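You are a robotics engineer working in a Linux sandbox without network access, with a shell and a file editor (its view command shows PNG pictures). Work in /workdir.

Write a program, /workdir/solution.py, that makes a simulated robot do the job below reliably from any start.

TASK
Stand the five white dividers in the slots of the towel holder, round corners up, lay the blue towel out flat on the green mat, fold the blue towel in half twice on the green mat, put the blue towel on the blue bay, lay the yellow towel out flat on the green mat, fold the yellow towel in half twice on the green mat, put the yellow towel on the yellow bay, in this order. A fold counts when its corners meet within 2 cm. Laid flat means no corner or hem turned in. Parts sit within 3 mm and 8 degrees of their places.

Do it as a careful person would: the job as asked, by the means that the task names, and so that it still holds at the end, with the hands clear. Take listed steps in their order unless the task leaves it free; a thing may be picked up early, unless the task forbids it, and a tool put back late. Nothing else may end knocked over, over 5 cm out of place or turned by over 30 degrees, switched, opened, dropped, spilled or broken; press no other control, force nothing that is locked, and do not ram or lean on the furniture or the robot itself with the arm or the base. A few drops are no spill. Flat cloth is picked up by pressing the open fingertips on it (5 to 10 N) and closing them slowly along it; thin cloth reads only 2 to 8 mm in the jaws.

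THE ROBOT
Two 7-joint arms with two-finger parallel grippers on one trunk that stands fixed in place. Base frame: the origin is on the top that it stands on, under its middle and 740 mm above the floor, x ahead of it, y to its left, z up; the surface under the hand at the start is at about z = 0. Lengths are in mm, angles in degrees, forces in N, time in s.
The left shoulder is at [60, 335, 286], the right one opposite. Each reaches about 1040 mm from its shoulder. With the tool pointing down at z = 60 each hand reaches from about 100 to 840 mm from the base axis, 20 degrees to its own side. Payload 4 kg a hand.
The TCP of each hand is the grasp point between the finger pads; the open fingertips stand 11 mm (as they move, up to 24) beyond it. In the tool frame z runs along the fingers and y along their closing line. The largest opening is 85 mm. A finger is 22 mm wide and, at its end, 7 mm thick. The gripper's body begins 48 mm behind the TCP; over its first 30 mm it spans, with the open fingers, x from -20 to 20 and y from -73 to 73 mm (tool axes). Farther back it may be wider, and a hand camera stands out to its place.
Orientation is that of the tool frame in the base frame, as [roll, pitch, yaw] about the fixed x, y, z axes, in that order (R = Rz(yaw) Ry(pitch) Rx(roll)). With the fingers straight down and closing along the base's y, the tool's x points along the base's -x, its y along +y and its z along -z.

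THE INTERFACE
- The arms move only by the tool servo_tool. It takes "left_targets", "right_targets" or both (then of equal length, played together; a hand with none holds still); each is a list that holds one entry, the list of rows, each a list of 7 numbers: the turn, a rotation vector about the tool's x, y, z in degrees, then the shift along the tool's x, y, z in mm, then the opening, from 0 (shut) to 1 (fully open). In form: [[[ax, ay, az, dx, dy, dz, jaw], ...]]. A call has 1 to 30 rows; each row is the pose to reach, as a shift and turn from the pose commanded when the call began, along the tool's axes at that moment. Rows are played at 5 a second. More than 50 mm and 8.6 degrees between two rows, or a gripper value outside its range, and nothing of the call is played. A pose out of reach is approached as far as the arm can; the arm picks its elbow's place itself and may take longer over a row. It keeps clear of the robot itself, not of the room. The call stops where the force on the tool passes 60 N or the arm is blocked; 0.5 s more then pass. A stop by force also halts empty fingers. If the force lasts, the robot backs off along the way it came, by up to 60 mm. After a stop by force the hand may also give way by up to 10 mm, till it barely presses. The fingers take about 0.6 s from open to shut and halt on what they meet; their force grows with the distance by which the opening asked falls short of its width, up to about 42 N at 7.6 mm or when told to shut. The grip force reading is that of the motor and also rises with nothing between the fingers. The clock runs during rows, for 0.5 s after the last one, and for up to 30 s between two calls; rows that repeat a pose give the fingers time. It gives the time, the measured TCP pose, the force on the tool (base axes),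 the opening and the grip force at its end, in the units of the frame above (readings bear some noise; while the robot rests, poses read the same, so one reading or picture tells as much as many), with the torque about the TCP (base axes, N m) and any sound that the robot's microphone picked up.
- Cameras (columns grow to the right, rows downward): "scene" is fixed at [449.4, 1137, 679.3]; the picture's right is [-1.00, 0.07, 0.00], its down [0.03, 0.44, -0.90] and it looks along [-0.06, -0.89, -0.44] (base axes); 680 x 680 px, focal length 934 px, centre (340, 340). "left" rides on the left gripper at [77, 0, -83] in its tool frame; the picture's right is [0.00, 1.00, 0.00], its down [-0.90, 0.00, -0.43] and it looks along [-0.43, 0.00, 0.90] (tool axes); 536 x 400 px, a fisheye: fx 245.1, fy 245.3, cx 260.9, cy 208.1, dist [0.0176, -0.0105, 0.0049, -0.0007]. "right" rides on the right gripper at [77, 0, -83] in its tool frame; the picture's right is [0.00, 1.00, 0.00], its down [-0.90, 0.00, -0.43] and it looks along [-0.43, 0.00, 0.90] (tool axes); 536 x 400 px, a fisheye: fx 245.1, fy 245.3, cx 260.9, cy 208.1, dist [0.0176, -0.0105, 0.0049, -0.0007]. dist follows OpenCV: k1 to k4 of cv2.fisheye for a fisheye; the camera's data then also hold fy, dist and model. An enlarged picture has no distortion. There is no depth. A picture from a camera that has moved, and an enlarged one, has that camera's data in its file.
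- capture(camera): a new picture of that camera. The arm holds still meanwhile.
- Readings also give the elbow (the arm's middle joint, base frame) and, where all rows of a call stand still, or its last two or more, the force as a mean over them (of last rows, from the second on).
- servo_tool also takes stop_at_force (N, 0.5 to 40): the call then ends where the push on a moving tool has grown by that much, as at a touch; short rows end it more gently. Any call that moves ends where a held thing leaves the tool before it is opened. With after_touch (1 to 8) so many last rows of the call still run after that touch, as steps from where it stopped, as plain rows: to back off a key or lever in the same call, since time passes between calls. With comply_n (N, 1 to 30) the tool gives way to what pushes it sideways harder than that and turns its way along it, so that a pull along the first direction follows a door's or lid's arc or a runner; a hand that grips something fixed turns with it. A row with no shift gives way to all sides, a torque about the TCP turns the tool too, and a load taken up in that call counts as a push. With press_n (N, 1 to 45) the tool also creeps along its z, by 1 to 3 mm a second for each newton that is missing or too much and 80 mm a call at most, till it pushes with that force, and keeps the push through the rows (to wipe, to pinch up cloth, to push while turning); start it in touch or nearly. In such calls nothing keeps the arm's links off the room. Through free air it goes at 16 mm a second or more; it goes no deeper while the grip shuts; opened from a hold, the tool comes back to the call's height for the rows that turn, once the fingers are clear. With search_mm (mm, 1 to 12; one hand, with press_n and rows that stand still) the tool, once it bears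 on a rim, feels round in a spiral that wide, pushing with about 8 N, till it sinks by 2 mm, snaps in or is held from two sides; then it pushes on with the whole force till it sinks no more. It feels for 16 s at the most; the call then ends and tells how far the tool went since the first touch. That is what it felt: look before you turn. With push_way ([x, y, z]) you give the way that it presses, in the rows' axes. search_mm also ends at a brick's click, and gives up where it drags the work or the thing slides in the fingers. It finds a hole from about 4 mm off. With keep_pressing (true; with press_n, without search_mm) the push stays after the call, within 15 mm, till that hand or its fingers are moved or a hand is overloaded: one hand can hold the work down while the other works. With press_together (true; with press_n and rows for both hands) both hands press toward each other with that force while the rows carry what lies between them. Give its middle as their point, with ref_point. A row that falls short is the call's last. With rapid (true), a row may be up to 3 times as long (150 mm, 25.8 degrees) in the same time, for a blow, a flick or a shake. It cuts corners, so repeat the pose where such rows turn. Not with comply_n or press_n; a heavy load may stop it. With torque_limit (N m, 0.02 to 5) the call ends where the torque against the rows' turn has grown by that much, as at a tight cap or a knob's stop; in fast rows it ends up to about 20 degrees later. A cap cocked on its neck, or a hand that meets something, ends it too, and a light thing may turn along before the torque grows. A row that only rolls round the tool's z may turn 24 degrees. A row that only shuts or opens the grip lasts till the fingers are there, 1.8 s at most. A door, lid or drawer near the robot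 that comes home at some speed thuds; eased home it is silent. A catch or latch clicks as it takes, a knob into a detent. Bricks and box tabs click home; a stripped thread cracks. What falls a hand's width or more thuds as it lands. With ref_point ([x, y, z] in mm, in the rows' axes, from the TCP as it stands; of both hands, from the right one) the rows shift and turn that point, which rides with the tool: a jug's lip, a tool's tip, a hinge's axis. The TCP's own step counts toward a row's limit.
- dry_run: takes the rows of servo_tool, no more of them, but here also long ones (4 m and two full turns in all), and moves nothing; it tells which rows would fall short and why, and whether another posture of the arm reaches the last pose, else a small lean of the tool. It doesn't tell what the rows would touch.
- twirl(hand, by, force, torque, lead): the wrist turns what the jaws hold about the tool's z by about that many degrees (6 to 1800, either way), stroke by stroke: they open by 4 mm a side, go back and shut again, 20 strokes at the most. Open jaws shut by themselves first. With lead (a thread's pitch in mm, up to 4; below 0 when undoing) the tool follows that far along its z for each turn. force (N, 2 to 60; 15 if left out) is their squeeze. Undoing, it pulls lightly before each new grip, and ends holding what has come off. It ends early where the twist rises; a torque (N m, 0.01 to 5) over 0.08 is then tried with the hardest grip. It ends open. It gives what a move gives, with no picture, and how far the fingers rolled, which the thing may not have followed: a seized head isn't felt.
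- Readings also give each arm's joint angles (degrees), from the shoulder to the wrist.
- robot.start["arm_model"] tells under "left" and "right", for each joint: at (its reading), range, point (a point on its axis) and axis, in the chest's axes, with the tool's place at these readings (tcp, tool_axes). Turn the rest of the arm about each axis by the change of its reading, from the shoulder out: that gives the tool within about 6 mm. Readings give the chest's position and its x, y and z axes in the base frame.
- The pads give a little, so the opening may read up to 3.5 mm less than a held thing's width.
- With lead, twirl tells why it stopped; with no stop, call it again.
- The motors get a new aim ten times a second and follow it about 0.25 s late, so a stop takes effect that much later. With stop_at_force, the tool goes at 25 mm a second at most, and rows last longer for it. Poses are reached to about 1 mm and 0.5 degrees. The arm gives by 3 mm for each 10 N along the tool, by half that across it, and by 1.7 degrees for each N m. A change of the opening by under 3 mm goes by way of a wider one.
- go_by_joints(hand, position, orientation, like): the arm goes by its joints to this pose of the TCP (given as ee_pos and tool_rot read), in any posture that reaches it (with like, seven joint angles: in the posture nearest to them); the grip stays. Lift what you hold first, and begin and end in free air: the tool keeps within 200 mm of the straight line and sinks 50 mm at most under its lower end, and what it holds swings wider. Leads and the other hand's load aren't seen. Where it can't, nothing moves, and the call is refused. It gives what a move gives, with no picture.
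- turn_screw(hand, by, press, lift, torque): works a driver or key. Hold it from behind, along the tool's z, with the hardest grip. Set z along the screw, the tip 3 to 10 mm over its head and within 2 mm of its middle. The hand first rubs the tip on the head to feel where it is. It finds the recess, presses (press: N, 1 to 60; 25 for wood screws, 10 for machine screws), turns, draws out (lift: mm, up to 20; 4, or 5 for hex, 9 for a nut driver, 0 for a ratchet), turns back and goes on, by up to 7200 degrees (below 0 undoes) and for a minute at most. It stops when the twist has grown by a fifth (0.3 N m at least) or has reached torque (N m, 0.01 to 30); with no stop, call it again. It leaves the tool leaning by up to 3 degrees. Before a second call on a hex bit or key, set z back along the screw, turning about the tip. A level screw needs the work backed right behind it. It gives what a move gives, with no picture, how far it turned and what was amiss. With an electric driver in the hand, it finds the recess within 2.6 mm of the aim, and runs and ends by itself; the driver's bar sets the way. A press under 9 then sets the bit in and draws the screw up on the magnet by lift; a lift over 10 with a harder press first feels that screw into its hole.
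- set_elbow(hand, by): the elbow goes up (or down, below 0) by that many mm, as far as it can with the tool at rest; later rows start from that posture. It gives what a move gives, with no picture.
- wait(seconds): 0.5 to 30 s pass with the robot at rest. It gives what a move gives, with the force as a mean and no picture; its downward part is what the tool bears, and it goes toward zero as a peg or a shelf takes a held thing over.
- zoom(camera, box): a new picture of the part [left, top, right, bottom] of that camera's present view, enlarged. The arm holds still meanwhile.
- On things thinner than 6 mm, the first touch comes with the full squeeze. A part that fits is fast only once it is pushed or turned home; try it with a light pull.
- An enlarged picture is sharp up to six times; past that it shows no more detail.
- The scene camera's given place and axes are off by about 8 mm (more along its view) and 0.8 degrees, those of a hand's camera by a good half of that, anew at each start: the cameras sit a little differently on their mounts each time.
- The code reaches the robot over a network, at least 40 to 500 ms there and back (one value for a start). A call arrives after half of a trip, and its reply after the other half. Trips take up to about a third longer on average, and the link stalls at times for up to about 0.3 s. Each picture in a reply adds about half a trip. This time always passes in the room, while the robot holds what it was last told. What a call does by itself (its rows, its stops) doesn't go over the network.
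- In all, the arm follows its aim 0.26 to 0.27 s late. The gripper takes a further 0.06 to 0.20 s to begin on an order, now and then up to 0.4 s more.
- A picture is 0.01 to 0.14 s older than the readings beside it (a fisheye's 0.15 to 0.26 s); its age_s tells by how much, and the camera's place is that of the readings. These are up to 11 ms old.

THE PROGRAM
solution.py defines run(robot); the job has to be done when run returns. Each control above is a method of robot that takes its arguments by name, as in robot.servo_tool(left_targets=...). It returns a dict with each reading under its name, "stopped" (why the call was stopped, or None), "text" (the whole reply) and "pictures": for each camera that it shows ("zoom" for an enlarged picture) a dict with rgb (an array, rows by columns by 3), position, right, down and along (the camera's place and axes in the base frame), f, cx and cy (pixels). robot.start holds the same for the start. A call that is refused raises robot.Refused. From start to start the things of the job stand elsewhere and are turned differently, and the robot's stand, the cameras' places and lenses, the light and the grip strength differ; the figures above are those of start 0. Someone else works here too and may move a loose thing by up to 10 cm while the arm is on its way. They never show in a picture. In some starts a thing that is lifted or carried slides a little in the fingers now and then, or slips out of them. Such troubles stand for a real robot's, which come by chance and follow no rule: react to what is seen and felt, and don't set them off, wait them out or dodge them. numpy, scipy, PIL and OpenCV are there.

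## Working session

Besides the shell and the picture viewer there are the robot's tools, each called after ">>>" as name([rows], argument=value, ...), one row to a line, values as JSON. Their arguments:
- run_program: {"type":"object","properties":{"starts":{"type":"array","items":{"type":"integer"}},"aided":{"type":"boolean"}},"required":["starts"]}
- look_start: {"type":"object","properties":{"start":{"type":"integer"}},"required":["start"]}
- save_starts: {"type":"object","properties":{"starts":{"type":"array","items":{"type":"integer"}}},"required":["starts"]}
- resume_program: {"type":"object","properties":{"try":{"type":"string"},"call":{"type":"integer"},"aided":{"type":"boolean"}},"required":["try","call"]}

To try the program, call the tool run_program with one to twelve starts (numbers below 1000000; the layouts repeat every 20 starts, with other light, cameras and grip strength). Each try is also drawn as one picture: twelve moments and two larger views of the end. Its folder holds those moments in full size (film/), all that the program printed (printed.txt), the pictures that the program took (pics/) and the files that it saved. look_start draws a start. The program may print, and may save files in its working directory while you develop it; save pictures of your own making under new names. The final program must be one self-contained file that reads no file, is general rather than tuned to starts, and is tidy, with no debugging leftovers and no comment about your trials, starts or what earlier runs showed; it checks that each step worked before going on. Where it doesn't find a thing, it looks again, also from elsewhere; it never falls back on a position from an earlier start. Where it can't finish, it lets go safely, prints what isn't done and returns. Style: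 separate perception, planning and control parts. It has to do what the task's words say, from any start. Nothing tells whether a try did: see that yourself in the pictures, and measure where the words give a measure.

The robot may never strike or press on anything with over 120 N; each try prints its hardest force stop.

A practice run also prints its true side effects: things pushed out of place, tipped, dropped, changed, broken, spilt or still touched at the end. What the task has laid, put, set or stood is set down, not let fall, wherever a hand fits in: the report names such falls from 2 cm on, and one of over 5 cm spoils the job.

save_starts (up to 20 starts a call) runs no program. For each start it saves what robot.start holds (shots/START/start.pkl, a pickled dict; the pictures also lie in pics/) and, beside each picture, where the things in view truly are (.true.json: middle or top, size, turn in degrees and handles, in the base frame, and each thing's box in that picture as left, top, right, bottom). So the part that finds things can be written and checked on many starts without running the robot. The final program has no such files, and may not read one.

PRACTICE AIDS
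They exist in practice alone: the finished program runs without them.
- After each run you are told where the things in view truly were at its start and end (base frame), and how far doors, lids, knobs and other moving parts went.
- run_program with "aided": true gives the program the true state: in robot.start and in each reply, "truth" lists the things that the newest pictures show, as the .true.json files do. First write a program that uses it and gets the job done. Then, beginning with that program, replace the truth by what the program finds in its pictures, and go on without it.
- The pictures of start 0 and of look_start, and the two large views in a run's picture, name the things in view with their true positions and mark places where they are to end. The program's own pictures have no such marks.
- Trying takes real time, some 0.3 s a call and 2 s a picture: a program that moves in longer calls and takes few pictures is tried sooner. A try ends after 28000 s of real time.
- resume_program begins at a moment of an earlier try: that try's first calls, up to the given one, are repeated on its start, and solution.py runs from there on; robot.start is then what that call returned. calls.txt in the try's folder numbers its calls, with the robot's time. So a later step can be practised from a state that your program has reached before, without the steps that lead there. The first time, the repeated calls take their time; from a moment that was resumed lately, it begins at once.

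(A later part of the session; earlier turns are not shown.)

```bash
cd /workdir; ls -R runs | tail -60
```

```text
002_start14
003_start0

runs/002_start14:
pics

runs/002_start14/pics:
000_left.json
000_left.png
000_right.json
000_right.png
000_scene.json
000_scene.png

runs/003_start0:
calls.txt
film
film.png
out.pkl
pics
printed.txt
solution.py

runs/003_start0/film:
00_0s.png
01_0s.png
02_0s.png
03_10s.png
04_10s.png
05_10s.png
06_10s.png
07_10s.png
08_10s.png
09_10s.png
10_10s.png
11_10s.png

runs/003_start0/pics:
000_left.json
000_left.png
000_right.json
000_right.png
000_scene.json
000_scene.png
002_left.json
002_left.png
003_right.json
003_right.png
004_zoom.json
004_zoom.png
005_zoom.json
005_zoom.png
006_zoom.json
006_zoom.png
007_zoom.json
007_zoom.png
008_zoom.json
008_zoom.png
009_zoom.json
009_zoom.png
```

```bash
cd /workdir; cat runs/003_start0/calls.txt | cut -c1-200; grep -v "^left_\|^right_\|^chest" runs/003_start0/printed.txt | cut -c1-420; head -22 runs/003_start0/printed.txt | cut -c1-700
```

```text
1 1.8 s servo_tool
2 2.0 s capture
3 2.4 s capture
4 2.7 s zoom
5 3.0 s zoom
6 3.4 s zoom
7 3.7 s zoom
8 4.0 s zoom
9 4.4 s zoom
10 10.2 s wait
0.9952714443206787 clock: 1.8
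left joints allow a turn about the tool's z of: [0.0, -360.0]
right joints allow a turn about the tool's z of: [360.0, -60.0]
0.969872236251831 taken
0.8231899738311768 taken
0.7719783782958984 1.31 times; it has an f, cx and cy of its own
{'position': array([296.3, 338.3, 338.6]), 'right': array([ 3.4e-03,  1.0e+00, -9.0e-04]), 'down': array([ 1.0e+00, -3.4e-03,  3.0e-04]), 'along': array([ 3.e-04, -9.e-04, -1.e+00]), 'f': 320.8, 'cx': 250.6, 'cy': 287.5, 'age_s': 0.172, 'rgb': (536, 536, 3)}
0.6929242610931396 5.18 times; it has an f, cx and cy of its own
{'position': array([296.3, 338.3, 338.6]), 'right': array([ 3.4e-03,  1.0e+00, -9.0e-04]), 'down': array([ 1.0e+00, -3.4e-03,  4.0e-04]), 'along': array([ 4.e-04, -9.e-04, -1.e+00]), 'f': 1269.9, 'cx': 228.8, 'cy': 312.2, 'age_s': 0.17, 'rgb': (536, 536, 3)}
0.741957426071167 0.51 times; it has an f, cx and cy of its own
{'position': array([ 326. , -332.2,  356.6]), 'right': array([-0.0026,  1.    , -0.0023]), 'down': array([ 1.    ,  0.0026, -0.0031]), 'along': array([-0.0031, -0.0023, -1.    ]), 'f': 125.0, 'cx': 267.8, 'cy': 267.8, 'age_s': 0.192, 'rgb': (536, 536, 3)}
0.7570755481719971 3.70 times; it has an f, cx and cy of its own
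{'position': array([ 326. , -332.2,  356.6]), 'right': array([-0.0025,  1.    , -0.0023]), 'down': array([ 1.    ,  0.0025, -0.0031]), 'along': array([-0.0031, -0.0023, -1.    ]), 'f': 906.5, 'cx': 250.0, 'cy': -24.7, 'age_s': 0.19, 'rgb': (536, 536, 3)}
0.7479138374328613 0.51 times; it has an f, cx and cy of its own
{'position': array([ 326. , -332.2,  356.6]), 'right': array([-0.0025,  1.    , -0.0023]), 'down': array([ 1.    ,  0.0025, -0.0031]), 'along': array([-0.0031, -0.0023, -1.    ]), 'f': 125.0, 'cx': 267.8, 'cy': 267.8, 'age_s': 0.188, 'rgb': (536, 536, 3)}
0.6971864700317383 1.00 times; it has an f, cx and cy of its own
{'position': array([ 449.4, 1137. ,  679.3]), 'right': array([-0.9979,  0.0651,  0.    ]), 'down': array([ 0.0289,  0.4423, -0.8964]), 'along': array([-0.0583, -0.8945, -0.4433]), 'f': 934.1, 'cx': 340.0, 'cy': 340.0, 'age_s': 0.038, 'rgb': (680, 680, 3)}
2.8581454753875732 clock: 10.2
0.9952714443206787 clock: 1.8
left_ee_pos: [329.2, 338.7, 230.8]
left_tool_rot: [-179.9, -25.5, 179.8]
left_ft_force: [1.1, -0.7, -0.4]
left_moment: [-0.01, 0.02, 0.03]
left_opening: 85.1
left_grip_force: 0.1
left_joint angles: [-15.7, 20.8, -19.0, 103.4, 5.1, 82.5, 174.7]
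left_elbow: [197.5, 375.8, 678.8]
right_ee_pos: [358.6, -333.8, 249.0]
right_tool_rot: [180.0, -25.6, -179.8]
right_ft_force: [0.2, -0.8, -0.3]
right_moment: [0.02, 0.01, -0.02]
right_opening: 85.2
right_grip_force: 0.0
right_joint angles: [-35.4, 31.6, -53.6, 95.2, 16.7, 90.8, 157.3]
right_elbow: [230.6, -462.3, 645.0]
left joints allow a turn about the tool's z of: [0.0, -360.0]
right joints allow a turn about the tool's z of: [360.0, -60.0]
chest position: [0.0, -0.1, 285.7]
chest axes: [[1.0, 0.0, 0.0], [0.0, 1.0, 0.0], [0.0, 0.0, 1.0]] ['stopped', 'text', 'clock', 'left_ee_pos', 'left_tool_rot', 'left_ft_force', 'left_moment', 'left_opening', 'left_grip_force', 'left_joint angles', 'left_elbow', 'right_ee_pos', 'right_tool_rot', 'right_ft_force', 'right_moment', 'right_opening', 'right_grip_force', 'right_joint angles', 'right_elbow', "left joints allow a turn about the tool's z of", "right joints allow a turn about the tool's z of", 'chest position', 'chest axes', 'truth', 'pictures'] []
0.969872236251831 taken
```

View /workdir/runs/003_start0/pics/004_zoom.png

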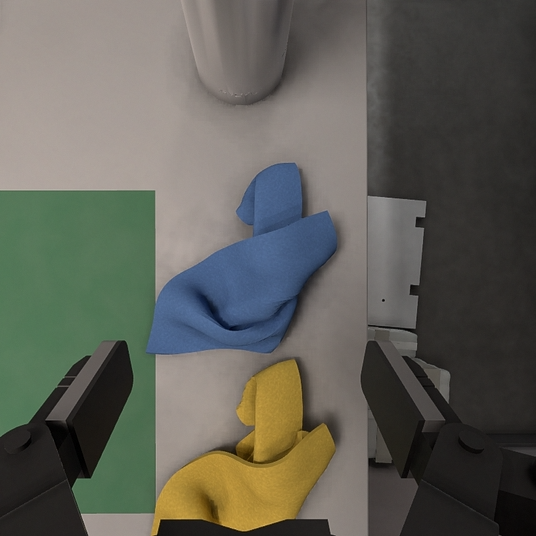

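View /workdir/runs/003_start0/pics/006_zoom.png

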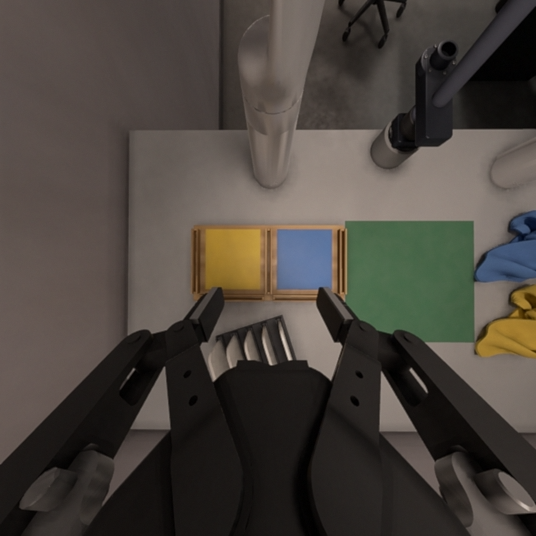

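View /workdir/runs/003_start0/pics/007_zoom.png

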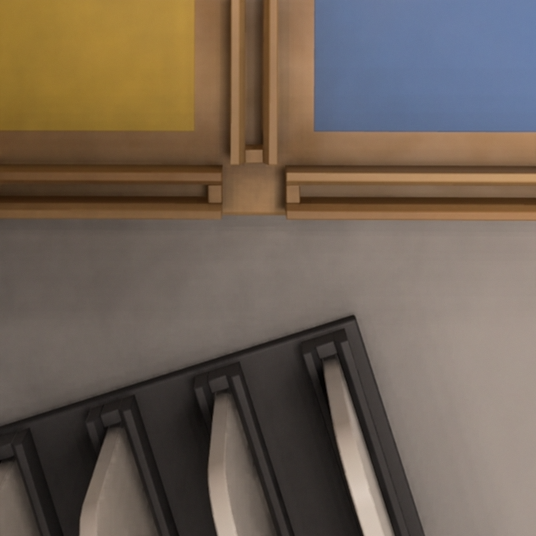

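```bash
cd /workdir && cat > dev/base.py <<'EOF'
import time, pickle
import numpy as np, cv2
from scipy.spatial.transform import Rotation as Rot
np.set_printoptions(precision=1, suppress=True, linewidth=200)
HANDS = ("left", "right")
DOWN = np.diag([-1.0, 1.0, -1.0])
SIDE = {"left": 1, "right": -1}

def unit(v):
    v = np.asarray(v, float); return v / np.linalg.norm(v)
def heading(v): return np.degrees(np.arctan2(v[1], v[0]))
def way(deg): return np.array([np.cos(np.radians(deg)), np.sin(np.radians(deg)), 0.0])

def pose(p, yaw=180.0, lean=0.0, toward=0.0, jaw=85.0):
    """x y z yaw swing_x swing_y jaw; fingers lean by `lean` so that they point toward heading `toward`."""
    return np.array([*p, yaw, *(lean * way(toward)[:2]), jaw], float)
def axes(q):
    return (Rot.from_rotvec([q[5], -q[4], 0], degrees=True) * Rot.from_euler("z", q[3], degrees=True)).as_matrix() @ DOWN
def from_axes(p, R, near, jaw=85.0):
    z = R[:, 2]
    lean = np.degrees(np.arccos(np.clip(-z[2], -1, 1)))
    q = pose(p, 0, lean, heading(z), jaw)
    M = Rot.from_rotvec([q[5], -q[4], 0], degrees=True).as_matrix().T @ R @ DOWN
    q[3] = (heading(M[:, 0]) - near + 180) % 360 - 180 + near
    return q
CAM_P = np.array([77.0, 0, -83]); CAM_R = np.array([[0, 1, 0], [-0.9028, 0, -0.4301], [-0.4301, 0, 0.9028]]).T
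def look_pose(h, eye, target, top, jaw=85.0):
    a = unit(np.subtract(target, eye)); d = -np.asarray(top, float); d = unit(d - a * (d @ a))
    R = np.array([np.cross(d, a), d, a]).T @ CAM_R.T
    return from_axes(np.asarray(eye) - R @ CAM_P, R, 150 * SIDE[h], jaw)

class Arms:
    def __init__(self, robot):
        self.robot = robot
        self.r = robot.start
        self.jaw = {h: (0.0 if self.r[h + "_grip_force"] > 10 else min(85, self.r[h + "_opening"])) for h in HANDS}
        self.n = 0
    def pos(self, h): return np.array(self.r[h + "_ee_pos"], float)
    def R(self, h): return Rot.from_euler("xyz", self.r[h + "_tool_rot"], degrees=True).as_matrix()
    def force(self, h): return np.array(self.r.get(h + "_mean force", self.r[h + "_ft_force"]), float)
    def opening(self, h): return self.r[h + "_opening"]
    def now(self, h):
        p = self.pos(h)
        near = heading(p - [60, 335 * SIDE[h], 0]) + SIDE[h] * (180 - self.r[h + "_joint angles"][6])
        return from_axes(p, self.R(h), near, self.jaw[h])
    def play(self, paths, **kw):
        n = max(len(p) for p in paths.values())
        ref = {h: self.now(h) for h in paths}
        for s in range(0, n, 30):
            args = {}
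            for h, path in paths.items():
                path = list(path) + [path[-1]] * (n - len(path))
                p0, R0 = ref[h][:3], axes(ref[h])
                rows = []
                for q in path[s:s + 30]:
                    rows.append([*map(float, Rot.from_matrix(R0.T @ axes(q)).as_rotvec(degrees=True)), *map(float, R0.T @ (q[:3] - p0)), float(np.clip(q[6] / 85, 0, 1))])
                ref[h] = q
                self.jaw[h] = q[6]
                args[h + "_targets"] = [rows]
            self.r = self.robot.servo_tool(**args, **kw)
            self.n += 1
            extra = [l for l in self.r["text"].split("\n") if not l.startswith(("left_", "right_", "chest", "clock", "left joints", "right joints"))]
            if extra: print("  note", self.n, extra)
            if self.r["stopped"]:
                break
        return self.r
    def count(self, a, b, step=45, turn=8):
        d = b - a
        return int(max(1, np.ceil(np.linalg.norm(d[:3]) / step), np.ceil((np.hypot(d[3], np.hypot(d[4], d[5])) * (1.25 if abs(d[3]) > 5 and np.hypot(d[4], d[5]) > 5 else 1.02)) / turn)))
    def line(self, a, b, n):
        return [a + (b - a) * t for t in np.arange(1, n + 1) / n]
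    def go(self, goals, step=45, turn=8, n=1, still=0, **kw):
        n = max(n, *(self.count(self.now(h), g, step, turn) for h, g in goals.items()))
        return self.play({h: self.line(self.now(h), g, n) + [g] * still for h, g in goals.items()}, **kw)
    def by(self, h, d=(0, 0, 0), jaw=None):
        q = self.now(h); q[:3] += d
        if jaw is not None: q[6] = jaw
        return q
    def zoom(self, cam, box=None, name=None):
        if box is None: box = [0, 0, 680, 680] if cam == "scene" else [121, 48, 401, 328]
        r = self.robot.zoom(camera=cam, box=[int(b) for b in box]); self.n += 1
        p = r["pictures"]["zoom"]
        if name: pickle.dump((p, r.get("truth"), {k: v for k, v in self.r.items() if k not in ("pictures", "truth")}), open(f"{self.n:03d}_{name}.pkl", "wb"))
        return p
    def towel(self, colour="blue"):
        for t in self.r.get("truth", []):
            if t["name"] == colour + " towel": return t
    def say(self, msg, colour="blue"):
        t = self.towel(colour)
        print(self.n, msg, "t=%.0f" % self.r["clock"], *[f"{h[0]}:{self.pos(h)} o={self.opening(h)} F={self.force(h)}" for h in HANDS], "\n     ", t and (np.array(t["own_corners"]).astype(int).tolist(), t["lies_open"], t["top_z"]))
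EOF
cat > dev/sheet.py <<'EOF'
import sys, glob, pickle, os, numpy as np, cv2
def latest():
    return sorted(glob.glob('/workdir/runs/*'))[-1]
def sheet(files, out, size=400, cols=4, mark=True):
    ims=[]
    for f in files:
        p,truth,r=pickle.load(open(f,'rb'))[:3]
        im=np.ascontiguousarray(p['rgb'][:,:,::-1]); im=np.clip(im*1.4,0,255).astype(np.uint8)
        s=size/im.shape[1]
        im=cv2.resize(im,(size,size),interpolation=cv2.INTER_AREA)
        for t in (truth or []) if mark else []:
            if 'own_corners' in t:
                for i,c in enumerate(t['own_corners']):
                    d=np.array(c)-p['position']; z=d@p['along']
                    if z>10:
                        u=(int(s*(p['cx']+p['f']*(d@p['right'])/z)),int(s*(p['cy']+p['f']*(d@p['down'])/z)))
                        cv2.circle(im,u,2,(0,0,255),-1); cv2.putText(im,str(i),(u[0]+4,u[1]),0,0.4,(0,0,255),1)
        cv2.putText(im,os.path.basename(f)[:-4],(4,14),0,0.5,(255,255,255),1)
        ims.append(im)
    cols=min(cols,len(ims))
    while len(ims)%cols: ims.append(np.zeros_like(ims[0]))
    cv2.imwrite(out,np.vstack([np.hstack(ims[i:i+cols]) for i in range(0,len(ims),cols)]))
if __name__=='__main__':
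    a=sys.argv[1:]
    d=latest() if not a or a[0]=='-' else glob.glob(f'/workdir/runs/{a[0]}*')[0]
    pat=a[1] if len(a)>1 else '*'
    files=sorted(sum([glob.glob(f'{d}/{p}.pkl') for p in pat.split(',')],[]))
    sheet(files,'/workdir/pics/sheet.jpg',int(a[2]) if len(a)>2 else 400,int(a[3]) if len(a)>3 else 4)
EOF
cat dev/base.py > solution.py; cat >> solution.py <<'EOF'

def run(robot):
    A = Arms(robot)
    t0=time.time()
    c = np.array(A.towel()["own_corners"][2])
    g = c + 18 * way(135)
    A.go({"left": pose([g[0], g[1], 80], 45, jaw=55), "right": look_pose("right", [400, 60, 130], [g[0], g[1], 20], [0, 0, 1]) + [0,0,100,0,0,0,0]})
    A.go({"right": look_pose("right", [440, 30, 150], [g[0], g[1], 20], [0, 0, 1])})
    A.say("above"); A.zoom("right", [211,158,311,258], "above")
    A.go({"left": pose([g[0], g[1], 5], 45, jaw=55)}, step=4, stop_at_force=4)
    A.say("touch"); A.zoom("right", [211,158,311,258], "touch")
    A.go({"left": A.by("left", jaw=25)}, n=6, press_n=7)
    A.say("half"); A.zoom("right", [211,158,311,258], "half")
    A.go({"left": A.by("left", jaw=0)}, n=6, still=2, press_n=7)
    A.say("shut"); A.zoom("right", [211,158,311,258], "shut")
    A.go({"left": A.by("left", [0,0,40])}, step=10)
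    A.say("up"); A.zoom("right", [211,138,311,238], "up")
    print(time.time()-t0)
    A.go({"left": pose([300,300,300],45,jaw=0), "right": look_pose("right", [400, -280, 380], [400,120,280], [0, 0, 1])}, step=25)
    A.say("up"); A.zoom("scene", None, "s")
    A.go({"left": pose([400,120,500],45,jaw=0)}, step=25, still=5)
    A.say("hang"); A.zoom("right", None, "hang")
    for yaw in (90,135,180,225,270):
        A.go({"left": pose([400,120,500],yaw,jaw=0)}, step=25, still=5)
        A.say("hang"); A.zoom("right", None, "hang")
    print(time.time()-t0)
EOF
```

```text
(no output)
```

>>> run_program(starts=[0], aided=true)

```text
start 0: the program ran to its end; ended at 49 s after 25 calls; force stops 0; side effects: towel blue is still touched; picture: runs/004_start0/film.png
truly, at the start (base frame, mm): white divider middle [599.0, -442.0, 44.0], turned 18.0 degrees; white divider middle [586.0, -402.0, 44.0], turned 18.0 degrees; white divider middle [573.0, -362.0, 44.0], turned 18.0 degrees; white divider middle [560.0, -322.0, 44.0], turned 18.0 degrees; white divider middle [547.0, -282.0, 44.0], turned 18.0 degrees; blue towel middle [281.0, 348.0, 23.0], its own corners [[221.0, 386.0, 3.0], [297.0, 330.0, 4.0], [364.0, 234.0, 12.0], [226.0, 411.0, 38.0]], 27% lying open; green mat top [365.0, 60.0, 0.0], turned -90.0 degrees; blue bay top [305.0, -237.0, 12.0], turned -90.0 degrees; yellow towel middle [481.0, 348.0, 23.0], its own corners [[421.0, 386.0, 3.0], [497.0, 330.0, 4.0], [566.0, 236.0, 12.0], [426.0, 409.0, 37.0]], 27% lying open; yellow bay top [305.0, -433.0, 12.0], turned -90.0 degrees; divider stand middle [573.0, -362.0, 9.0], turned 18.0 degrees; wooden towel holder middle [315.0, -335.0, 13.0], turned -90.0 degrees
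truly, at the end (base frame, mm): white divider middle [599.0, -442.0, 44.0], turned 18.0 degrees; white divider middle [586.0, -402.0, 44.0], turned 18.0 degrees; white divider middle [573.0, -362.0, 44.0], turned 18.0 degrees; white divider middle [560.0, -322.0, 44.0], turned 18.0 degrees; white divider middle [547.0, -282.0, 44.0], turned 18.0 degrees; blue towel middle [403.0, 115.0, 288.0], its own corners [[369.0, 125.0, 100.0], [363.0, 71.0, 240.0], [400.0, 118.0, 498.0], [372.0, 185.0, 238.0]], 13% lying open; green mat top [365.0, 60.0, 0.0], turned -90.0 degrees; blue bay top [305.0, -237.0, 12.0], turned -90.0 degrees; yellow towel middle [481.0, 348.0, 23.0], its own corners [[421.0, 386.0, 3.0], [497.0, 330.0, 4.0], [566.0, 236.0, 12.0], [426.0, 409.0, 37.0]], 27% lying open; yellow bay top [305.0, -433.0, 12.0], turned -90.0 degrees; wooden towel holder middle [315.0, -335.0, 13.0], turned -90.0 degrees; divider stand middle [573.0, -362.0, 9.0], turned 18.0 degrees
  67.8] o=85.2 F=[-0.2 -0.1  0. ] 
      ([[221, 386, 3], [297, 330, 4], [349, 247, 25], [229, 410, 39]], 0.28, 61.0)
10 up t=23 l:[349.6 247.1  66.6] o=3.5 F=[-0.5 -0.5 -0.7] r:[412.2 103.2  67.7] o=85.2 F=[-0.4  0.  -1.1] 
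      ([[221, 386, 3], [297, 330, 4], [349, 246, 64], [229, 411, 37]], 0.28, 64.0)
41.172523975372314
  note 12 ['the right upper arm leant on something, up to 88 N', 'hardest press of base, trunk or arm so far: 81 N', 'stops so far: 1', 'stopped in row 14 (right hand): the arm was blocked (upper arm on something outside); the commanded pose is now the measured one']
12 up t=28 l:[312.3 288.8 248.9] o=3.5 F=[ 1.2  0.3 -0.8] r:[ 397.7 -104.2  266.7] o=85.2 F=[-0.3  0.2 -0.7] 
      ([[221, 386, 3], [339, 312, 4], [311, 288, 246], [231, 370, 18]], 0.19, 246.0)
  note 14 ['hardest press of base, trunk or arm so far: 81 N', 'stops so far: 1']
14 hang t=33 l:[399.4 119.7 499.6] o=3.5 F=[-0.1  0.1 -0.1] r:[ 397.8 -104.4  266.7] o=85.2 F=[0.1 0.  0.3] 
      ([[435, 68, 110], [455, 182, 249], [399, 119, 497], [359, 60, 243]], 0.13, 497.0)
  note 16 ['hardest press of base, trunk or arm so far: 81 N', 'stops so far: 1']
16 hang t=36 l:[399.7 120.3 500.5] o=3.5 F=[-0.1 -0.1 -0.4] r:[ 397.8 -104.3  266.7] o=85.2 F=[0.1 0.1 0.1] 
      ([[432, 113, 105], [433, 175, 246], [400, 120, 498], [413, 49, 243]], 0.13, 498.0)
  note 18 ['hardest press of base, trunk or arm so far: 81 N', 'stops so far: 1']
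18 hang t=39 l:[400.  119.7 500.5] o=3.5 F=[ 0.1  0.  -0.3] r:[ 397.8 -104.3  266.7] o=85.2 F=[-0.1 -0.1 -0. ] 
      ([[433, 133, 104], [376, 186, 246], [400, 119, 498], [461, 82, 242]], 0.13, 498.0)
  note 20 ['hardest press of base, trunk or arm so far: 81 N', 'stops so far: 1']
20 hang t=42 l:[399.9 120.7 499.3] o=3.5 F=[-0.1  0.1 -0.2] r:[ 397.8 -104.3  266.7] o=85.2 F=[ 0.1 -0.2 -0.1] 
      ([[411, 153, 102], [343, 153, 243], [400, 121, 497], [469, 143, 241]], 0.12, 497.0)
  note 22 ['hardest press of base, trunk or arm so far: 81 N', 'stops so far: 1']
22 hang t=46 l:[400.4 119.4 499.6] o=3.5 F=[-0.2  0.1 -0.3] r:[ 397.7 -104.3  266.7] o=85.2 F=[-0.2 -0.  -0.1] 
      ([[387, 155, 101], [332, 104, 242], [400, 119, 497], [433, 184, 240]], 0.13, 497.0)
  note 24 ['hardest press of base, trunk or arm so far: 81 N', 'stops so far: 1']
24 hang t=49 l:[399.9 119.8 500. ] o=3.5 F=[ 0.1 -0.1 -0.2] r:[ 397.8 -104.3  266.7] o=85.2 F=[-0.2 -0.2 -0. ] 
      ([[366, 132, 100], [359, 72, 241], [400, 118, 498], [374, 187, 239]], 0.13, 498.0)
89.7972092628479
```

```bash
cd /workdir; cat $(ls -d runs/* | tail -1)/printed.txt | head -30; python3 dev/sheet.py
```

```text
2 above t=6 l:[351.9 246.2  80.8] o=55.0 F=[-0.6 -0.1  0. ] r:[411.8 102.8  67.1] o=85.2 F=[-1.3  0.4 -0.7] 
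      ([[221, 386, 3], [297, 330, 4], [364, 234, 12], [226, 411, 38]], 0.27, 63.0)
  note 4 ["stopped in row 16 (left hand): the force on the tool changed by as much as was asked; the commanded pose now lies on the row's line, as far along as the tool got"]
4 touch t=10 l:[350.8 246.5  23.8] o=55.7 F=[0.3 0.1 2.1] r:[412.2 103.1  67.7] o=85.2 F=[-0.2  0.   0.5] 
      ([[221, 386, 3], [297, 330, 4], [358, 233, 16], [227, 411, 38]], 0.28, 63.0)
6 half t=13 l:[349.3 248.4  27. ] o=23.6 F=[-2.8  2.5  9.4] r:[412.2 103.2  67.8] o=85.2 F=[0.1 0.1 0. ] 
      ([[221, 386, 3], [297, 330, 4], [351, 238, 20], [228, 411, 39]], 0.29, 62.0)
8 shut t=21 l:[349.8 247.7  27.4] o=4.0 F=[-1.4  1.3  7.1] r:[412.2 103.2  67.8] o=85.2 F=[-0.2 -0.1  0. ] 
      ([[221, 386, 3], [297, 330, 4], [349, 247, 25], [229, 410, 39]], 0.28, 61.0)
10 up t=23 l:[349.6 247.1  66.6] o=3.5 F=[-0.5 -0.5 -0.7] r:[412.2 103.2  67.7] o=85.2 F=[-0.4  0.  -1.1] 
      ([[221, 386, 3], [297, 330, 4], [349, 246, 64], [229, 411, 37]], 0.28, 64.0)
41.172523975372314
  note 12 ['the right upper arm leant on something, up to 88 N', 'hardest press of base, trunk or arm so far: 81 N', 'stops so far: 1', 'stopped in row 14 (right hand): the arm was blocked (upper arm on something outside); the commanded pose is now the measured one']
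12 up t=28 l:[312.3 288.8 248.9] o=3.5 F=[ 1.2  0.3 -0.8] r:[ 397.7 -104.2  266.7] o=85.2 F=[-0.3  0.2 -0.7] 
      ([[221, 386, 3], [339, 312, 4], [311, 288, 246], [231, 370, 18]], 0.19, 246.0)
  note 14 ['hardest press of base, trunk or arm so far: 81 N', 'stops so far: 1']
14 hang t=33 l:[399.4 119.7 499.6] o=3.5 F=[-0.1  0.1 -0.1] r:[ 397.8 -104.4  266.7] o=85.2 F=[0.1 0.  0.3] 
      ([[435, 68, 110], [455, 182, 249], [399, 119, 497], [359, 60, 243]], 0.13, 497.0)
  note 16 ['hardest press of base, trunk or arm so far: 81 N', 'stops so far: 1']
16 hang t=36 l:[399.7 120.3 500.5] o=3.5 F=[-0.1 -0.1 -0.4] r:[ 397.8 -104.3  266.7] o=85.2 F=[0.1 0.1 0.1] 
      ([[432, 113, 105], [433, 175, 246], [400, 120, 498], [413, 49, 243]], 0.13, 498.0)
  note 18 ['hardest press of base, trunk or arm so far: 81 N', 'stops so far: 1']
18 hang t=39 l:[400.  119.7 500.5] o=3.5 F=[ 0.1  0.  -0.3] r:[ 397.8 -104.3  266.7] o=85.2 F=[-0.1 -0.1 -0. ] 
      ([[433, 133, 104], [376, 186, 246], [400, 119, 498], [461, 82, 242]], 0.13, 498.0)
  note 20 ['hardest press of base, trunk or arm so far: 81 N', 'stops so far: 1']
20 hang t=42 l:[399.9 120.7 499.3] o=3.5 F=[-0.1  0.1 -0.2] r:[ 397.8 -104.3  266.7] o=85.2 F=[ 0.1 -0.2 -0.1] 
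      ([[411, 153, 102], [343, 153, 243], [400, 121, 497], [469, 143, 241]], 0.12, 497.0)
  note 22 ['hardest press of base, trunk or arm so far: 81 N', 'stops so far: 1']
22 hang t=46 l:[400.4 119.4 499.6] o=3.5 F=[-0.2  0.1 -0.3] r:[ 397.7 -104.3  266.7] o=85.2 F=[-0.2 -0.  -0.1] 
      ([[387, 155, 101], [332, 104, 242], [400, 119, 497], [433, 184, 240]], 0.13, 497.0)
```

View /workdir/pics/sheet.jpg

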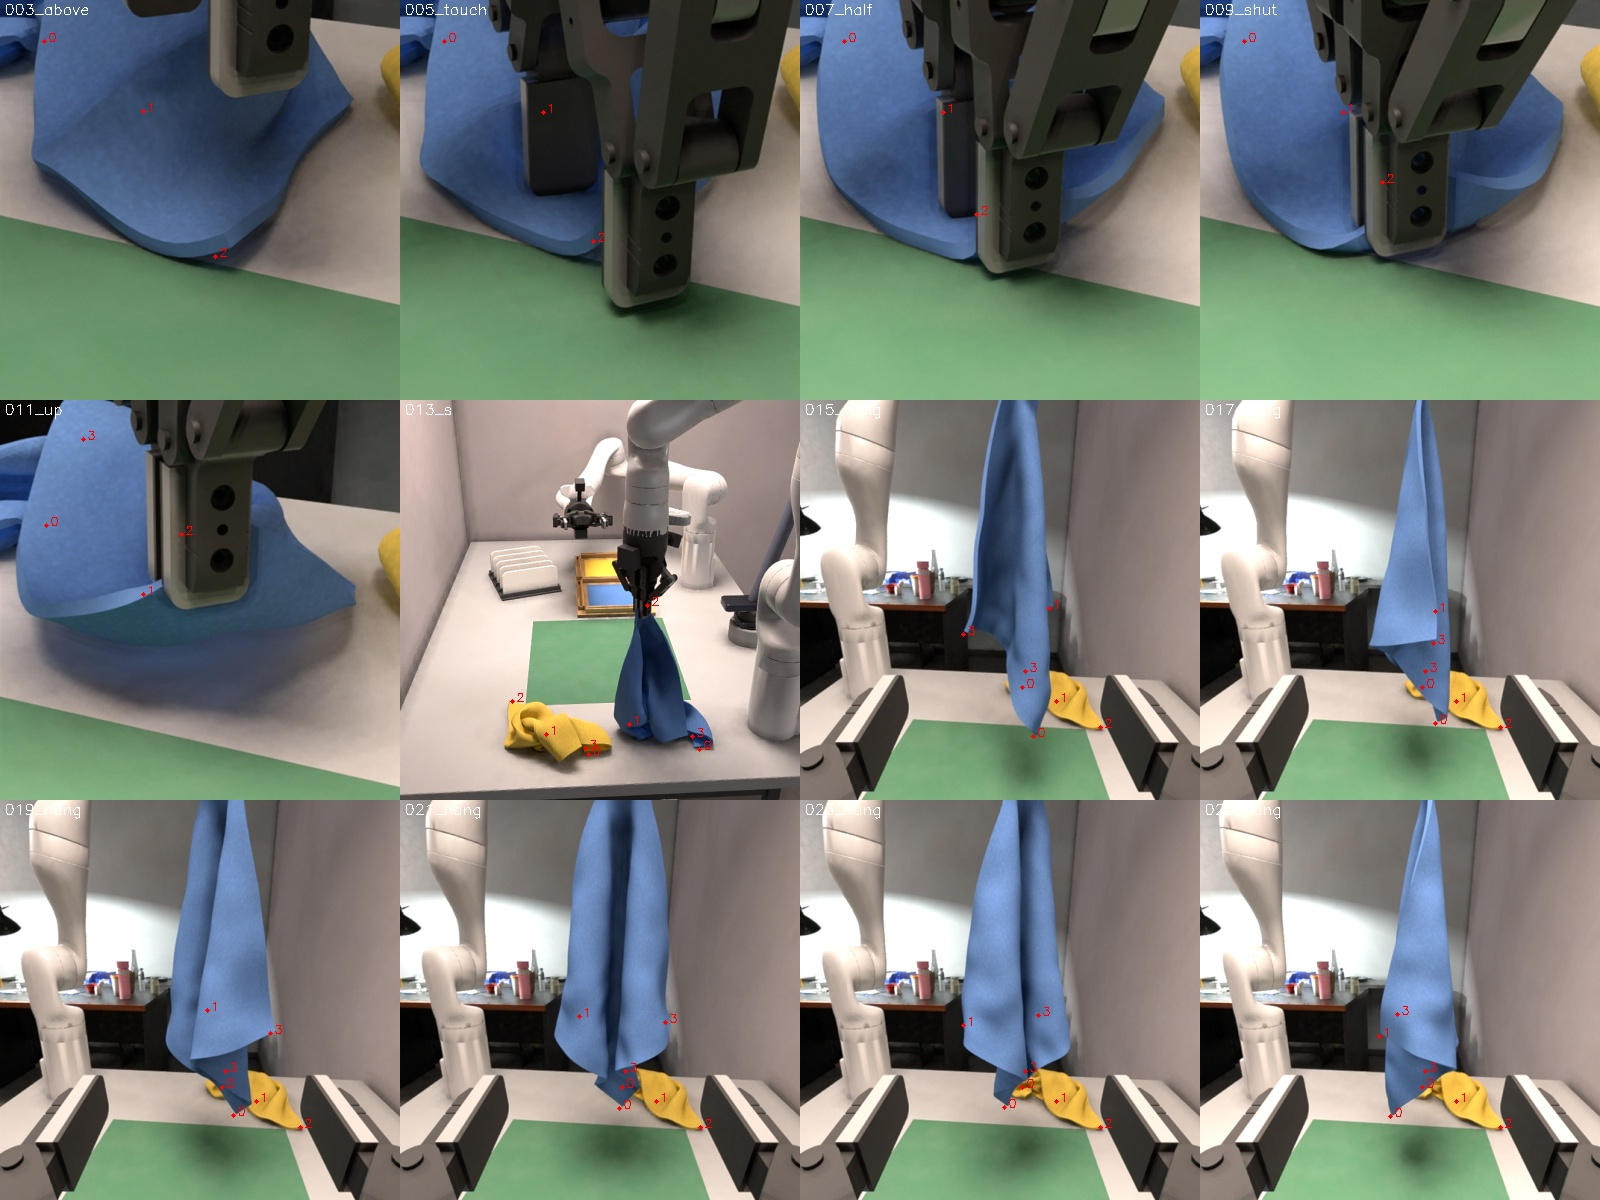

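```bash
cd /workdir && python3 - <<'EOF'
import pickle
for f in ['003_above','013_s']:
    r=pickle.load(open(f'runs/004_start0/{f}.pkl','rb'))[2]
    print(r['right_elbow'], r['right_joint angles'], r['left_elbow'], r['left_joint angles'])
EOF
python3 - <<'EOF'
s=open('/workdir/dev/base.py').read()
s=s.replace('HANDS = (','''import builtins
def print(*a):
    with open("log.txt", "a") as f: builtins.print(*a, file=f)
HANDS = (''',1)
s=s.replace('"left joints", "right joints"))','"left joints", "right joints", "hardest", "stops so"))')
s=s.replace('F={self.force(h)}"','F={self.force(h)} e={np.array(self.r[h+\'_elbow\']).astype(int)}"')
s=s.replace('''    def towel(self''','''    def pinch(self, grips, jaw=55):
        self.go({h: pose([p[0], p[1], 70], y, jaw=jaw) for h, (p, y) in grips.items()})
        self.go({h: pose([p[0], p[1], 27], y, jaw=jaw) for h, (p, y) in grips.items()}, step=12, still=1)
        for h in grips:
            q = self.now(h); e = q.copy(); e[6] = 0
            self.play({h: [q] * 4 + self.line(q, e, 10) + [e] * 2}, press_n=7)
    def towel(self''')
open('/workdir/dev/base.py','w').write(s)
EOF
cat dev/base.py > solution.py; cat >> solution.py <<'EOF'

def run(robot):
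    A = Arms(robot)
    c = np.array(A.towel()["own_corners"][2])
    g = c + 18 * way(135)
    A.go({"right": look_pose("right", [400, -130, 420], [400, 60, 0], [0, 1, 0]), "left": pose([g[0], g[1], 150], 45)})
    A.pinch({"left": (g, 45)})
    A.say("shut")
    A.go({"left": A.by("left", [0,0,40])}, step=15)
    A.go({"left": pose([300,300,300],45,jaw=0)}, step=30)
    A.go({"left": pose([280,280,450],45,jaw=0)}, step=30)
    for yaw in (90, 270, 180):
        A.go({"right": pose([400,-300,330],-90), "left": pose([280,100,470],yaw,jaw=0)}, step=30)
        A.go({"left": pose([200,70,450],yaw,jaw=0)}, step=25, still=5)
        A.say("hang")
        A.go({"left": pose([230,70,385],yaw,jaw=0)}, step=25)
        A.go({"left": pose([620,70,35],yaw,jaw=0)}, step=25)
        A.go({"right": look_pose("right", [400, 20, 420], [420, 60, 0], [0, 1, 0])}, still=2)
        A.say("laid"); A.zoom("right", None, "laid%d"%yaw);  A.zoom("scene", [100,240,500,640], "laid%d"%yaw)
        A.go({"right": pose([400,-300,330],-90)})
        A.go({"left": pose([400,100,450],yaw,jaw=0)}, step=35)
EOF
```

```text
[457.7, -455.3, 223.6] [-16.3, 99.1, -62.4, 87.2, -19.3, 42.8, 128.9] [228.8, 313.8, 671.1] [6.8, 23.8, -11.5, 130.5, 10.6, 26.4, 108.1]
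[288.2, -686.2, 306.7] [-55.9, 88.2, -73.4, 119.1, -27.7, 37.9, 127.3] [36.8, 332.8, 702.2] [-8.1, -2.7, -16.1, 120.6, -1.0, 62.0, 127.6]
```

>>> run_program(starts=[0], aided=true)

```text
start 0: the program ran to its end; ended at 86 s after 34 calls; force stops 0; side effects: towel blue is still touched; picture: runs/005_start0/film.png
truly, at the start (base frame, mm): white divider middle [599.0, -442.0, 44.0], turned 18.0 degrees; white divider middle [586.0, -402.0, 44.0], turned 18.0 degrees; white divider middle [573.0, -362.0, 44.0], turned 18.0 degrees; white divider middle [560.0, -322.0, 44.0], turned 18.0 degrees; white divider middle [547.0, -282.0, 44.0], turned 18.0 degrees; blue towel middle [281.0, 348.0, 23.0], its own corners [[221.0, 386.0, 3.0], [297.0, 330.0, 4.0], [364.0, 234.0, 12.0], [226.0, 411.0, 38.0]], 27% lying open; green mat top [365.0, 60.0, 0.0], turned -90.0 degrees; blue bay top [305.0, -237.0, 12.0], turned -90.0 degrees; yellow towel middle [481.0, 348.0, 23.0], its own corners [[421.0, 386.0, 3.0], [497.0, 330.0, 4.0], [566.0, 236.0, 12.0], [426.0, 409.0, 37.0]], 27% lying open; yellow bay top [305.0, -433.0, 12.0], turned -90.0 degrees; divider stand middle [573.0, -362.0, 9.0], turned 18.0 degrees; wooden towel holder middle [315.0, -335.0, 13.0], turned -90.0 degrees
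truly, at the end (base frame, mm): white divider middle [599.0, -442.0, 44.0], turned 18.0 degrees; white divider middle [586.0, -402.0, 44.0], turned 18.0 degrees; white divider middle [573.0, -362.0, 44.0], turned 18.0 degrees; white divider middle [560.0, -322.0, 44.0], turned 18.0 degrees; white divider middle [547.0, -282.0, 44.0], turned 18.0 degrees; blue towel middle [384.0, 99.0, 245.0], its own corners [[357.0, 155.0, 63.0], [421.0, 62.0, 201.0], [404.0, 96.0, 444.0], [494.0, 100.0, 193.0]], 16% lying open; green mat top [365.0, 60.0, 0.0], turned -90.0 degrees; blue bay top [305.0, -237.0, 12.0], turned -90.0 degrees; yellow towel middle [481.0, 348.0, 23.0], its own corners [[421.0, 386.0, 3.0], [497.0, 330.0, 4.0], [566.0, 236.0, 12.0], [426.0, 409.0, 37.0]], 27% lying open; yellow bay top [305.0, -433.0, 12.0], turned -90.0 degrees; wooden towel holder middle [315.0, -335.0, 13.0], turned -90.0 degrees; divider stand middle [573.0, -362.0, 9.0], turned 18.0 degrees
```

```bash
cd /workdir; cat $(ls -d runs/* | tail -1)/log.txt | head -30; python3 dev/sheet.py - '*' 450 2
```

```text
4 shut t=16 l:[350.1 245.5  27.6] o=5.0 F=[-2.   1.3  7.2] e=[283 292 637] r:[ 400.1 -116.5  308. ] o=85.2 F=[-0.1  0.  -0.1] e=[ 156 -451  679] 
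      ([[221, 386, 3], [297, 330, 4], [346, 242, 21], [229, 410, 39]], 0.29, 61.0)
9 hang t=27 l:[199.5  70.4 449.1] o=2.9 F=[ 0.1 -0.2 -0.6] e=[ 45 340 707] r:[ 399.  -301.1  329.6] o=85.2 F=[0.1 0.  0.2] e=[  99 -369  704] 
      ([[208, 73, 57], [244, 82, 202], [199, 65, 443], [233, 17, 188]], 0.13, 443.0)
12 laid t=36 l:[618.4  68.3  36.2] o=2.9 F=[-0.3  0.1  0. ] e=[421 264 494] r:[406.1  -2.7 311.2] o=85.2 F=[ 0.2  0.7 -0.4] e=[ 190 -375  684] 
      ([[261, 138, 13], [402, 184, 3], [618, 63, 30], [405, -48, 5]], 0.59, 30.0)
18 hang t=50 l:[201.9  69.7 449.8] o=2.9 F=[-0.2 -0.1 -0.7] e=[ 51 343 703] r:[ 400.9 -299.6  328.6] o=85.2 F=[-0.2  0.  -0. ] e=[ 100 -368  700] 
      ([[175, 25, 58], [136, 62, 205], [202, 75, 444], [151, 145, 195]], 0.12, 444.0)
21 laid t=59 l:[617.5  70.4  36.2] o=2.9 F=[-0.3 -0.  -0.2] e=[397 224 510] r:[403.1  -1.7 310.6] o=85.2 F=[ 0.3  1.5 -0.6] e=[ 184 -372  685] 
      ([[264, 14, 3], [399, -25, 7], [617, 76, 30], [443, 157, 4]], 0.48, 31.0)
27 hang t=71 l:[199.2  69.8 451. ] o=2.9 F=[-0.2  0.  -0.4] e=[ 48 342 705] r:[ 398.4 -299.4  330.6] o=85.2 F=[-0.  -0.2 -0.3] e=[ 102 -368  704] 
      ([[171, 78, 58], [161, 136, 205], [205, 70, 445], [238, -11, 199]], 0.13, 445.0)
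30 laid t=80 l:[623.2  69.4  34.1] o=2.9 F=[-0.1 -0.5  3. ] e=[413 248 495] r:[404.5  -1.3 308.8] o=85.2 F=[ 0.3  1.2 -0.2] e=[ 192 -376  681] 
      ([[271, 100, 18], [401, -40, 3], [629, 69, 29], [504, 62, 3]], 0.53, 38.0)
```

View /workdir/pics/sheet.jpg

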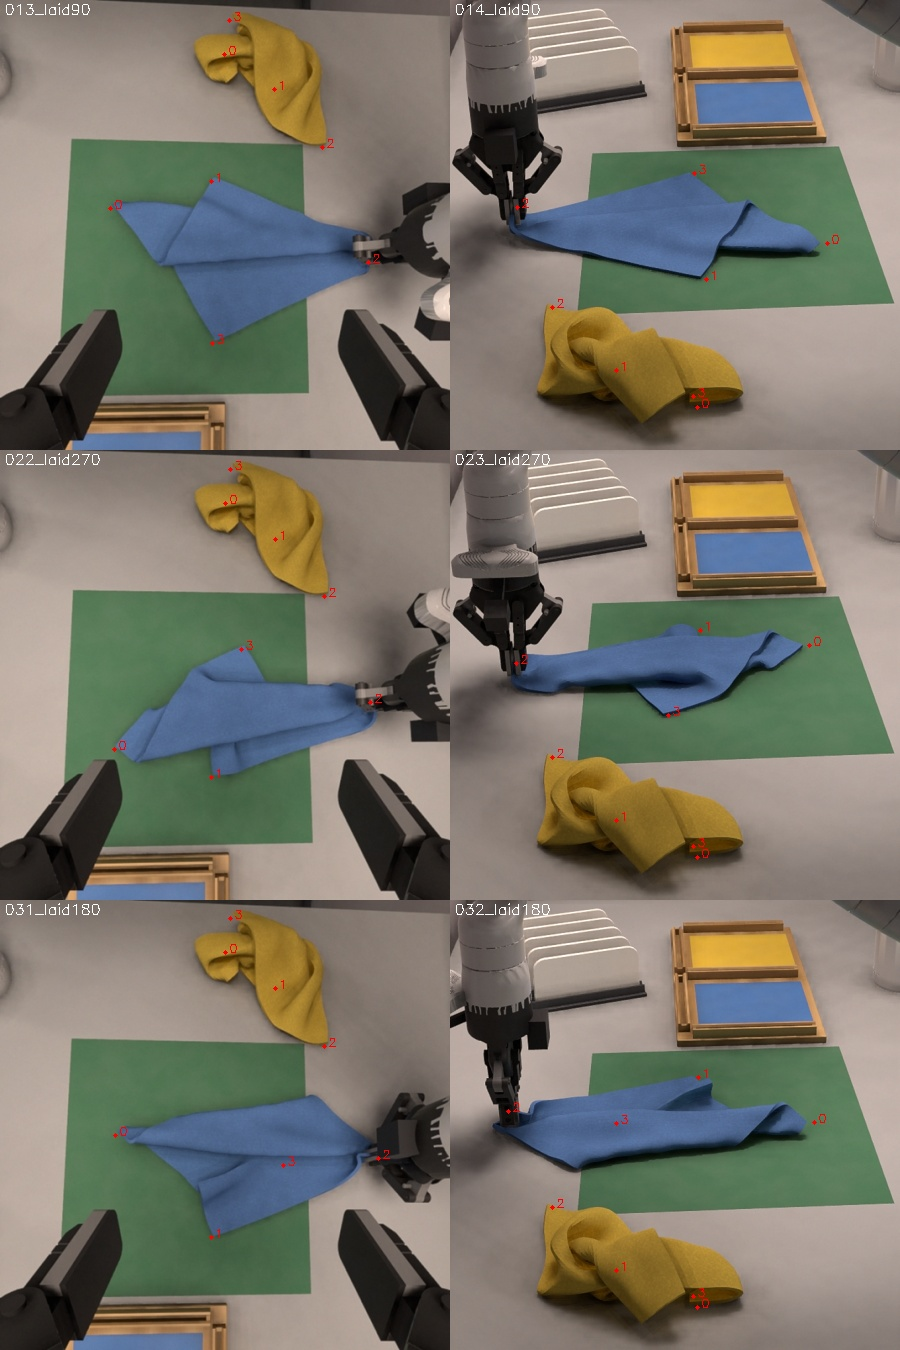

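```bash
cd /workdir && cat dev/base.py > solution.py; cat >> solution.py <<'EOF'

def run(robot):
    A = Arms(robot)
    A.r = robot.wait(seconds=0.5)
    A.say("start")
    C = np.array(A.towel()["own_corners"])
    inw = heading(C[2]-C[3]) + 45
    g = C[3] + 18 * way(inw)
    A.go({"right": pose([g[0], g[1], 150], inw-270)})
    A.pinch({"right": (g, inw-270)})
    A.say("shut"); A.zoom("scene", [100,240,500,640], "shut")
    A.go({h: A.by(h, [0,0,60]) for h in HANDS}, step=20)
    A.go({"left": pose([480,150,330],110,jaw=0), "right": pose([330,-20,330],-150,jaw=0)}, step=25)
    A.say("up")
    A.go({"left": pose([300,180,345],110,jaw=0), "right": pose([300,-50,345],-110,jaw=0)}, step=25, still=3)
    for w in (115,120,125,130):
        A.go({"left": pose([300,65+w,345],110,jaw=0), "right": pose([300,65-w,345],-110,jaw=0)}, step=25, still=4)
        A.say("w%d"%w)
    A.zoom("scene", None, "hang")
    w=125
    both=lambda x,z,yaw=110,jaw=0: {"left": pose([x,65+w,z],yaw,jaw=jaw), "right": pose([x,65-w,z],-yaw,jaw=jaw)}
    A.go(both(200,325), step=25, still=3)
    A.say("hang")
    A.go(both(260,260), step=20)
    A.say("touch");A.zoom("scene", [150,150,650,650], "touch")
    A.go(both(480,70), step=20)
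    A.go(both(495,32,135), step=10)
    A.say("laid");A.zoom("scene", [150,240,550,640], "laid")
    A.go(both(495,32,135,50), n=6)
    A.say("open");A.zoom("scene", [150,240,550,640], "open")
    A.go(both(510,120,135,50), step=20)
    A.go({"right": look_pose("right", [365, 20, 420], [365, 60, 0], [0, 1, 0]), "left": pose([450,330,250],135)}, still=2)
    A.say("flat"); A.zoom("right", None, "flat");A.zoom("scene", [150,240,550,640], "flat")
EOF
```

```text
(no output)
```

>>> resume_program(try="005_start0", call=14, aided=true)

```text
start 0: the program ran to its end; ended at 90 s after 26 calls; force stops 0; side effects: none; picture: runs/006_start0/film.png
truly, at the start (base frame, mm): white divider middle [599.0, -442.0, 44.0], turned 18.0 degrees; white divider middle [586.0, -402.0, 44.0], turned 18.0 degrees; white divider middle [573.0, -362.0, 44.0], turned 18.0 degrees; white divider middle [560.0, -322.0, 44.0], turned 18.0 degrees; white divider middle [547.0, -282.0, 44.0], turned 18.0 degrees; blue towel middle [281.0, 348.0, 23.0], its own corners [[221.0, 386.0, 3.0], [297.0, 330.0, 4.0], [364.0, 234.0, 12.0], [226.0, 411.0, 38.0]], 27% lying open; green mat top [365.0, 60.0, 0.0], turned -90.0 degrees; blue bay top [305.0, -237.0, 12.0], turned -90.0 degrees; yellow towel middle [481.0, 348.0, 23.0], its own corners [[421.0, 386.0, 3.0], [497.0, 330.0, 4.0], [566.0, 236.0, 12.0], [426.0, 409.0, 37.0]], 27% lying open; yellow bay top [305.0, -433.0, 12.0], turned -90.0 degrees; divider stand middle [573.0, -362.0, 9.0], turned 18.0 degrees; wooden towel holder middle [315.0, -335.0, 13.0], turned -90.0 degrees
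truly, at the end (base frame, mm): white divider middle [599.0, -442.0, 44.0], turned 18.0 degrees; white divider middle [586.0, -402.0, 44.0], turned 18.0 degrees; white divider middle [573.0, -362.0, 44.0], turned 18.0 degrees; white divider middle [560.0, -322.0, 44.0], turned 18.0 degrees; white divider middle [547.0, -282.0, 44.0], turned 18.0 degrees; blue towel middle [338.0, 204.0, 14.0], its own corners [[290.0, 226.0, 3.0], [273.0, 292.0, 3.0], [517.0, 182.0, 19.0], [281.0, 89.0, 3.0]], 45% lying open; green mat top [365.0, 60.0, 0.0], turned -90.0 degrees; blue bay top [305.0, -237.0, 12.0], turned -90.0 degrees; yellow towel middle [481.0, 348.0, 23.0], its own corners [[421.0, 386.0, 3.0], [497.0, 330.0, 4.0], [566.0, 236.0, 12.0], [426.0, 409.0, 37.0]], 27% lying open; yellow bay top [305.0, -433.0, 12.0], turned -90.0 degrees; wooden towel holder middle [315.0, -335.0, 13.0], turned -90.0 degrees
```

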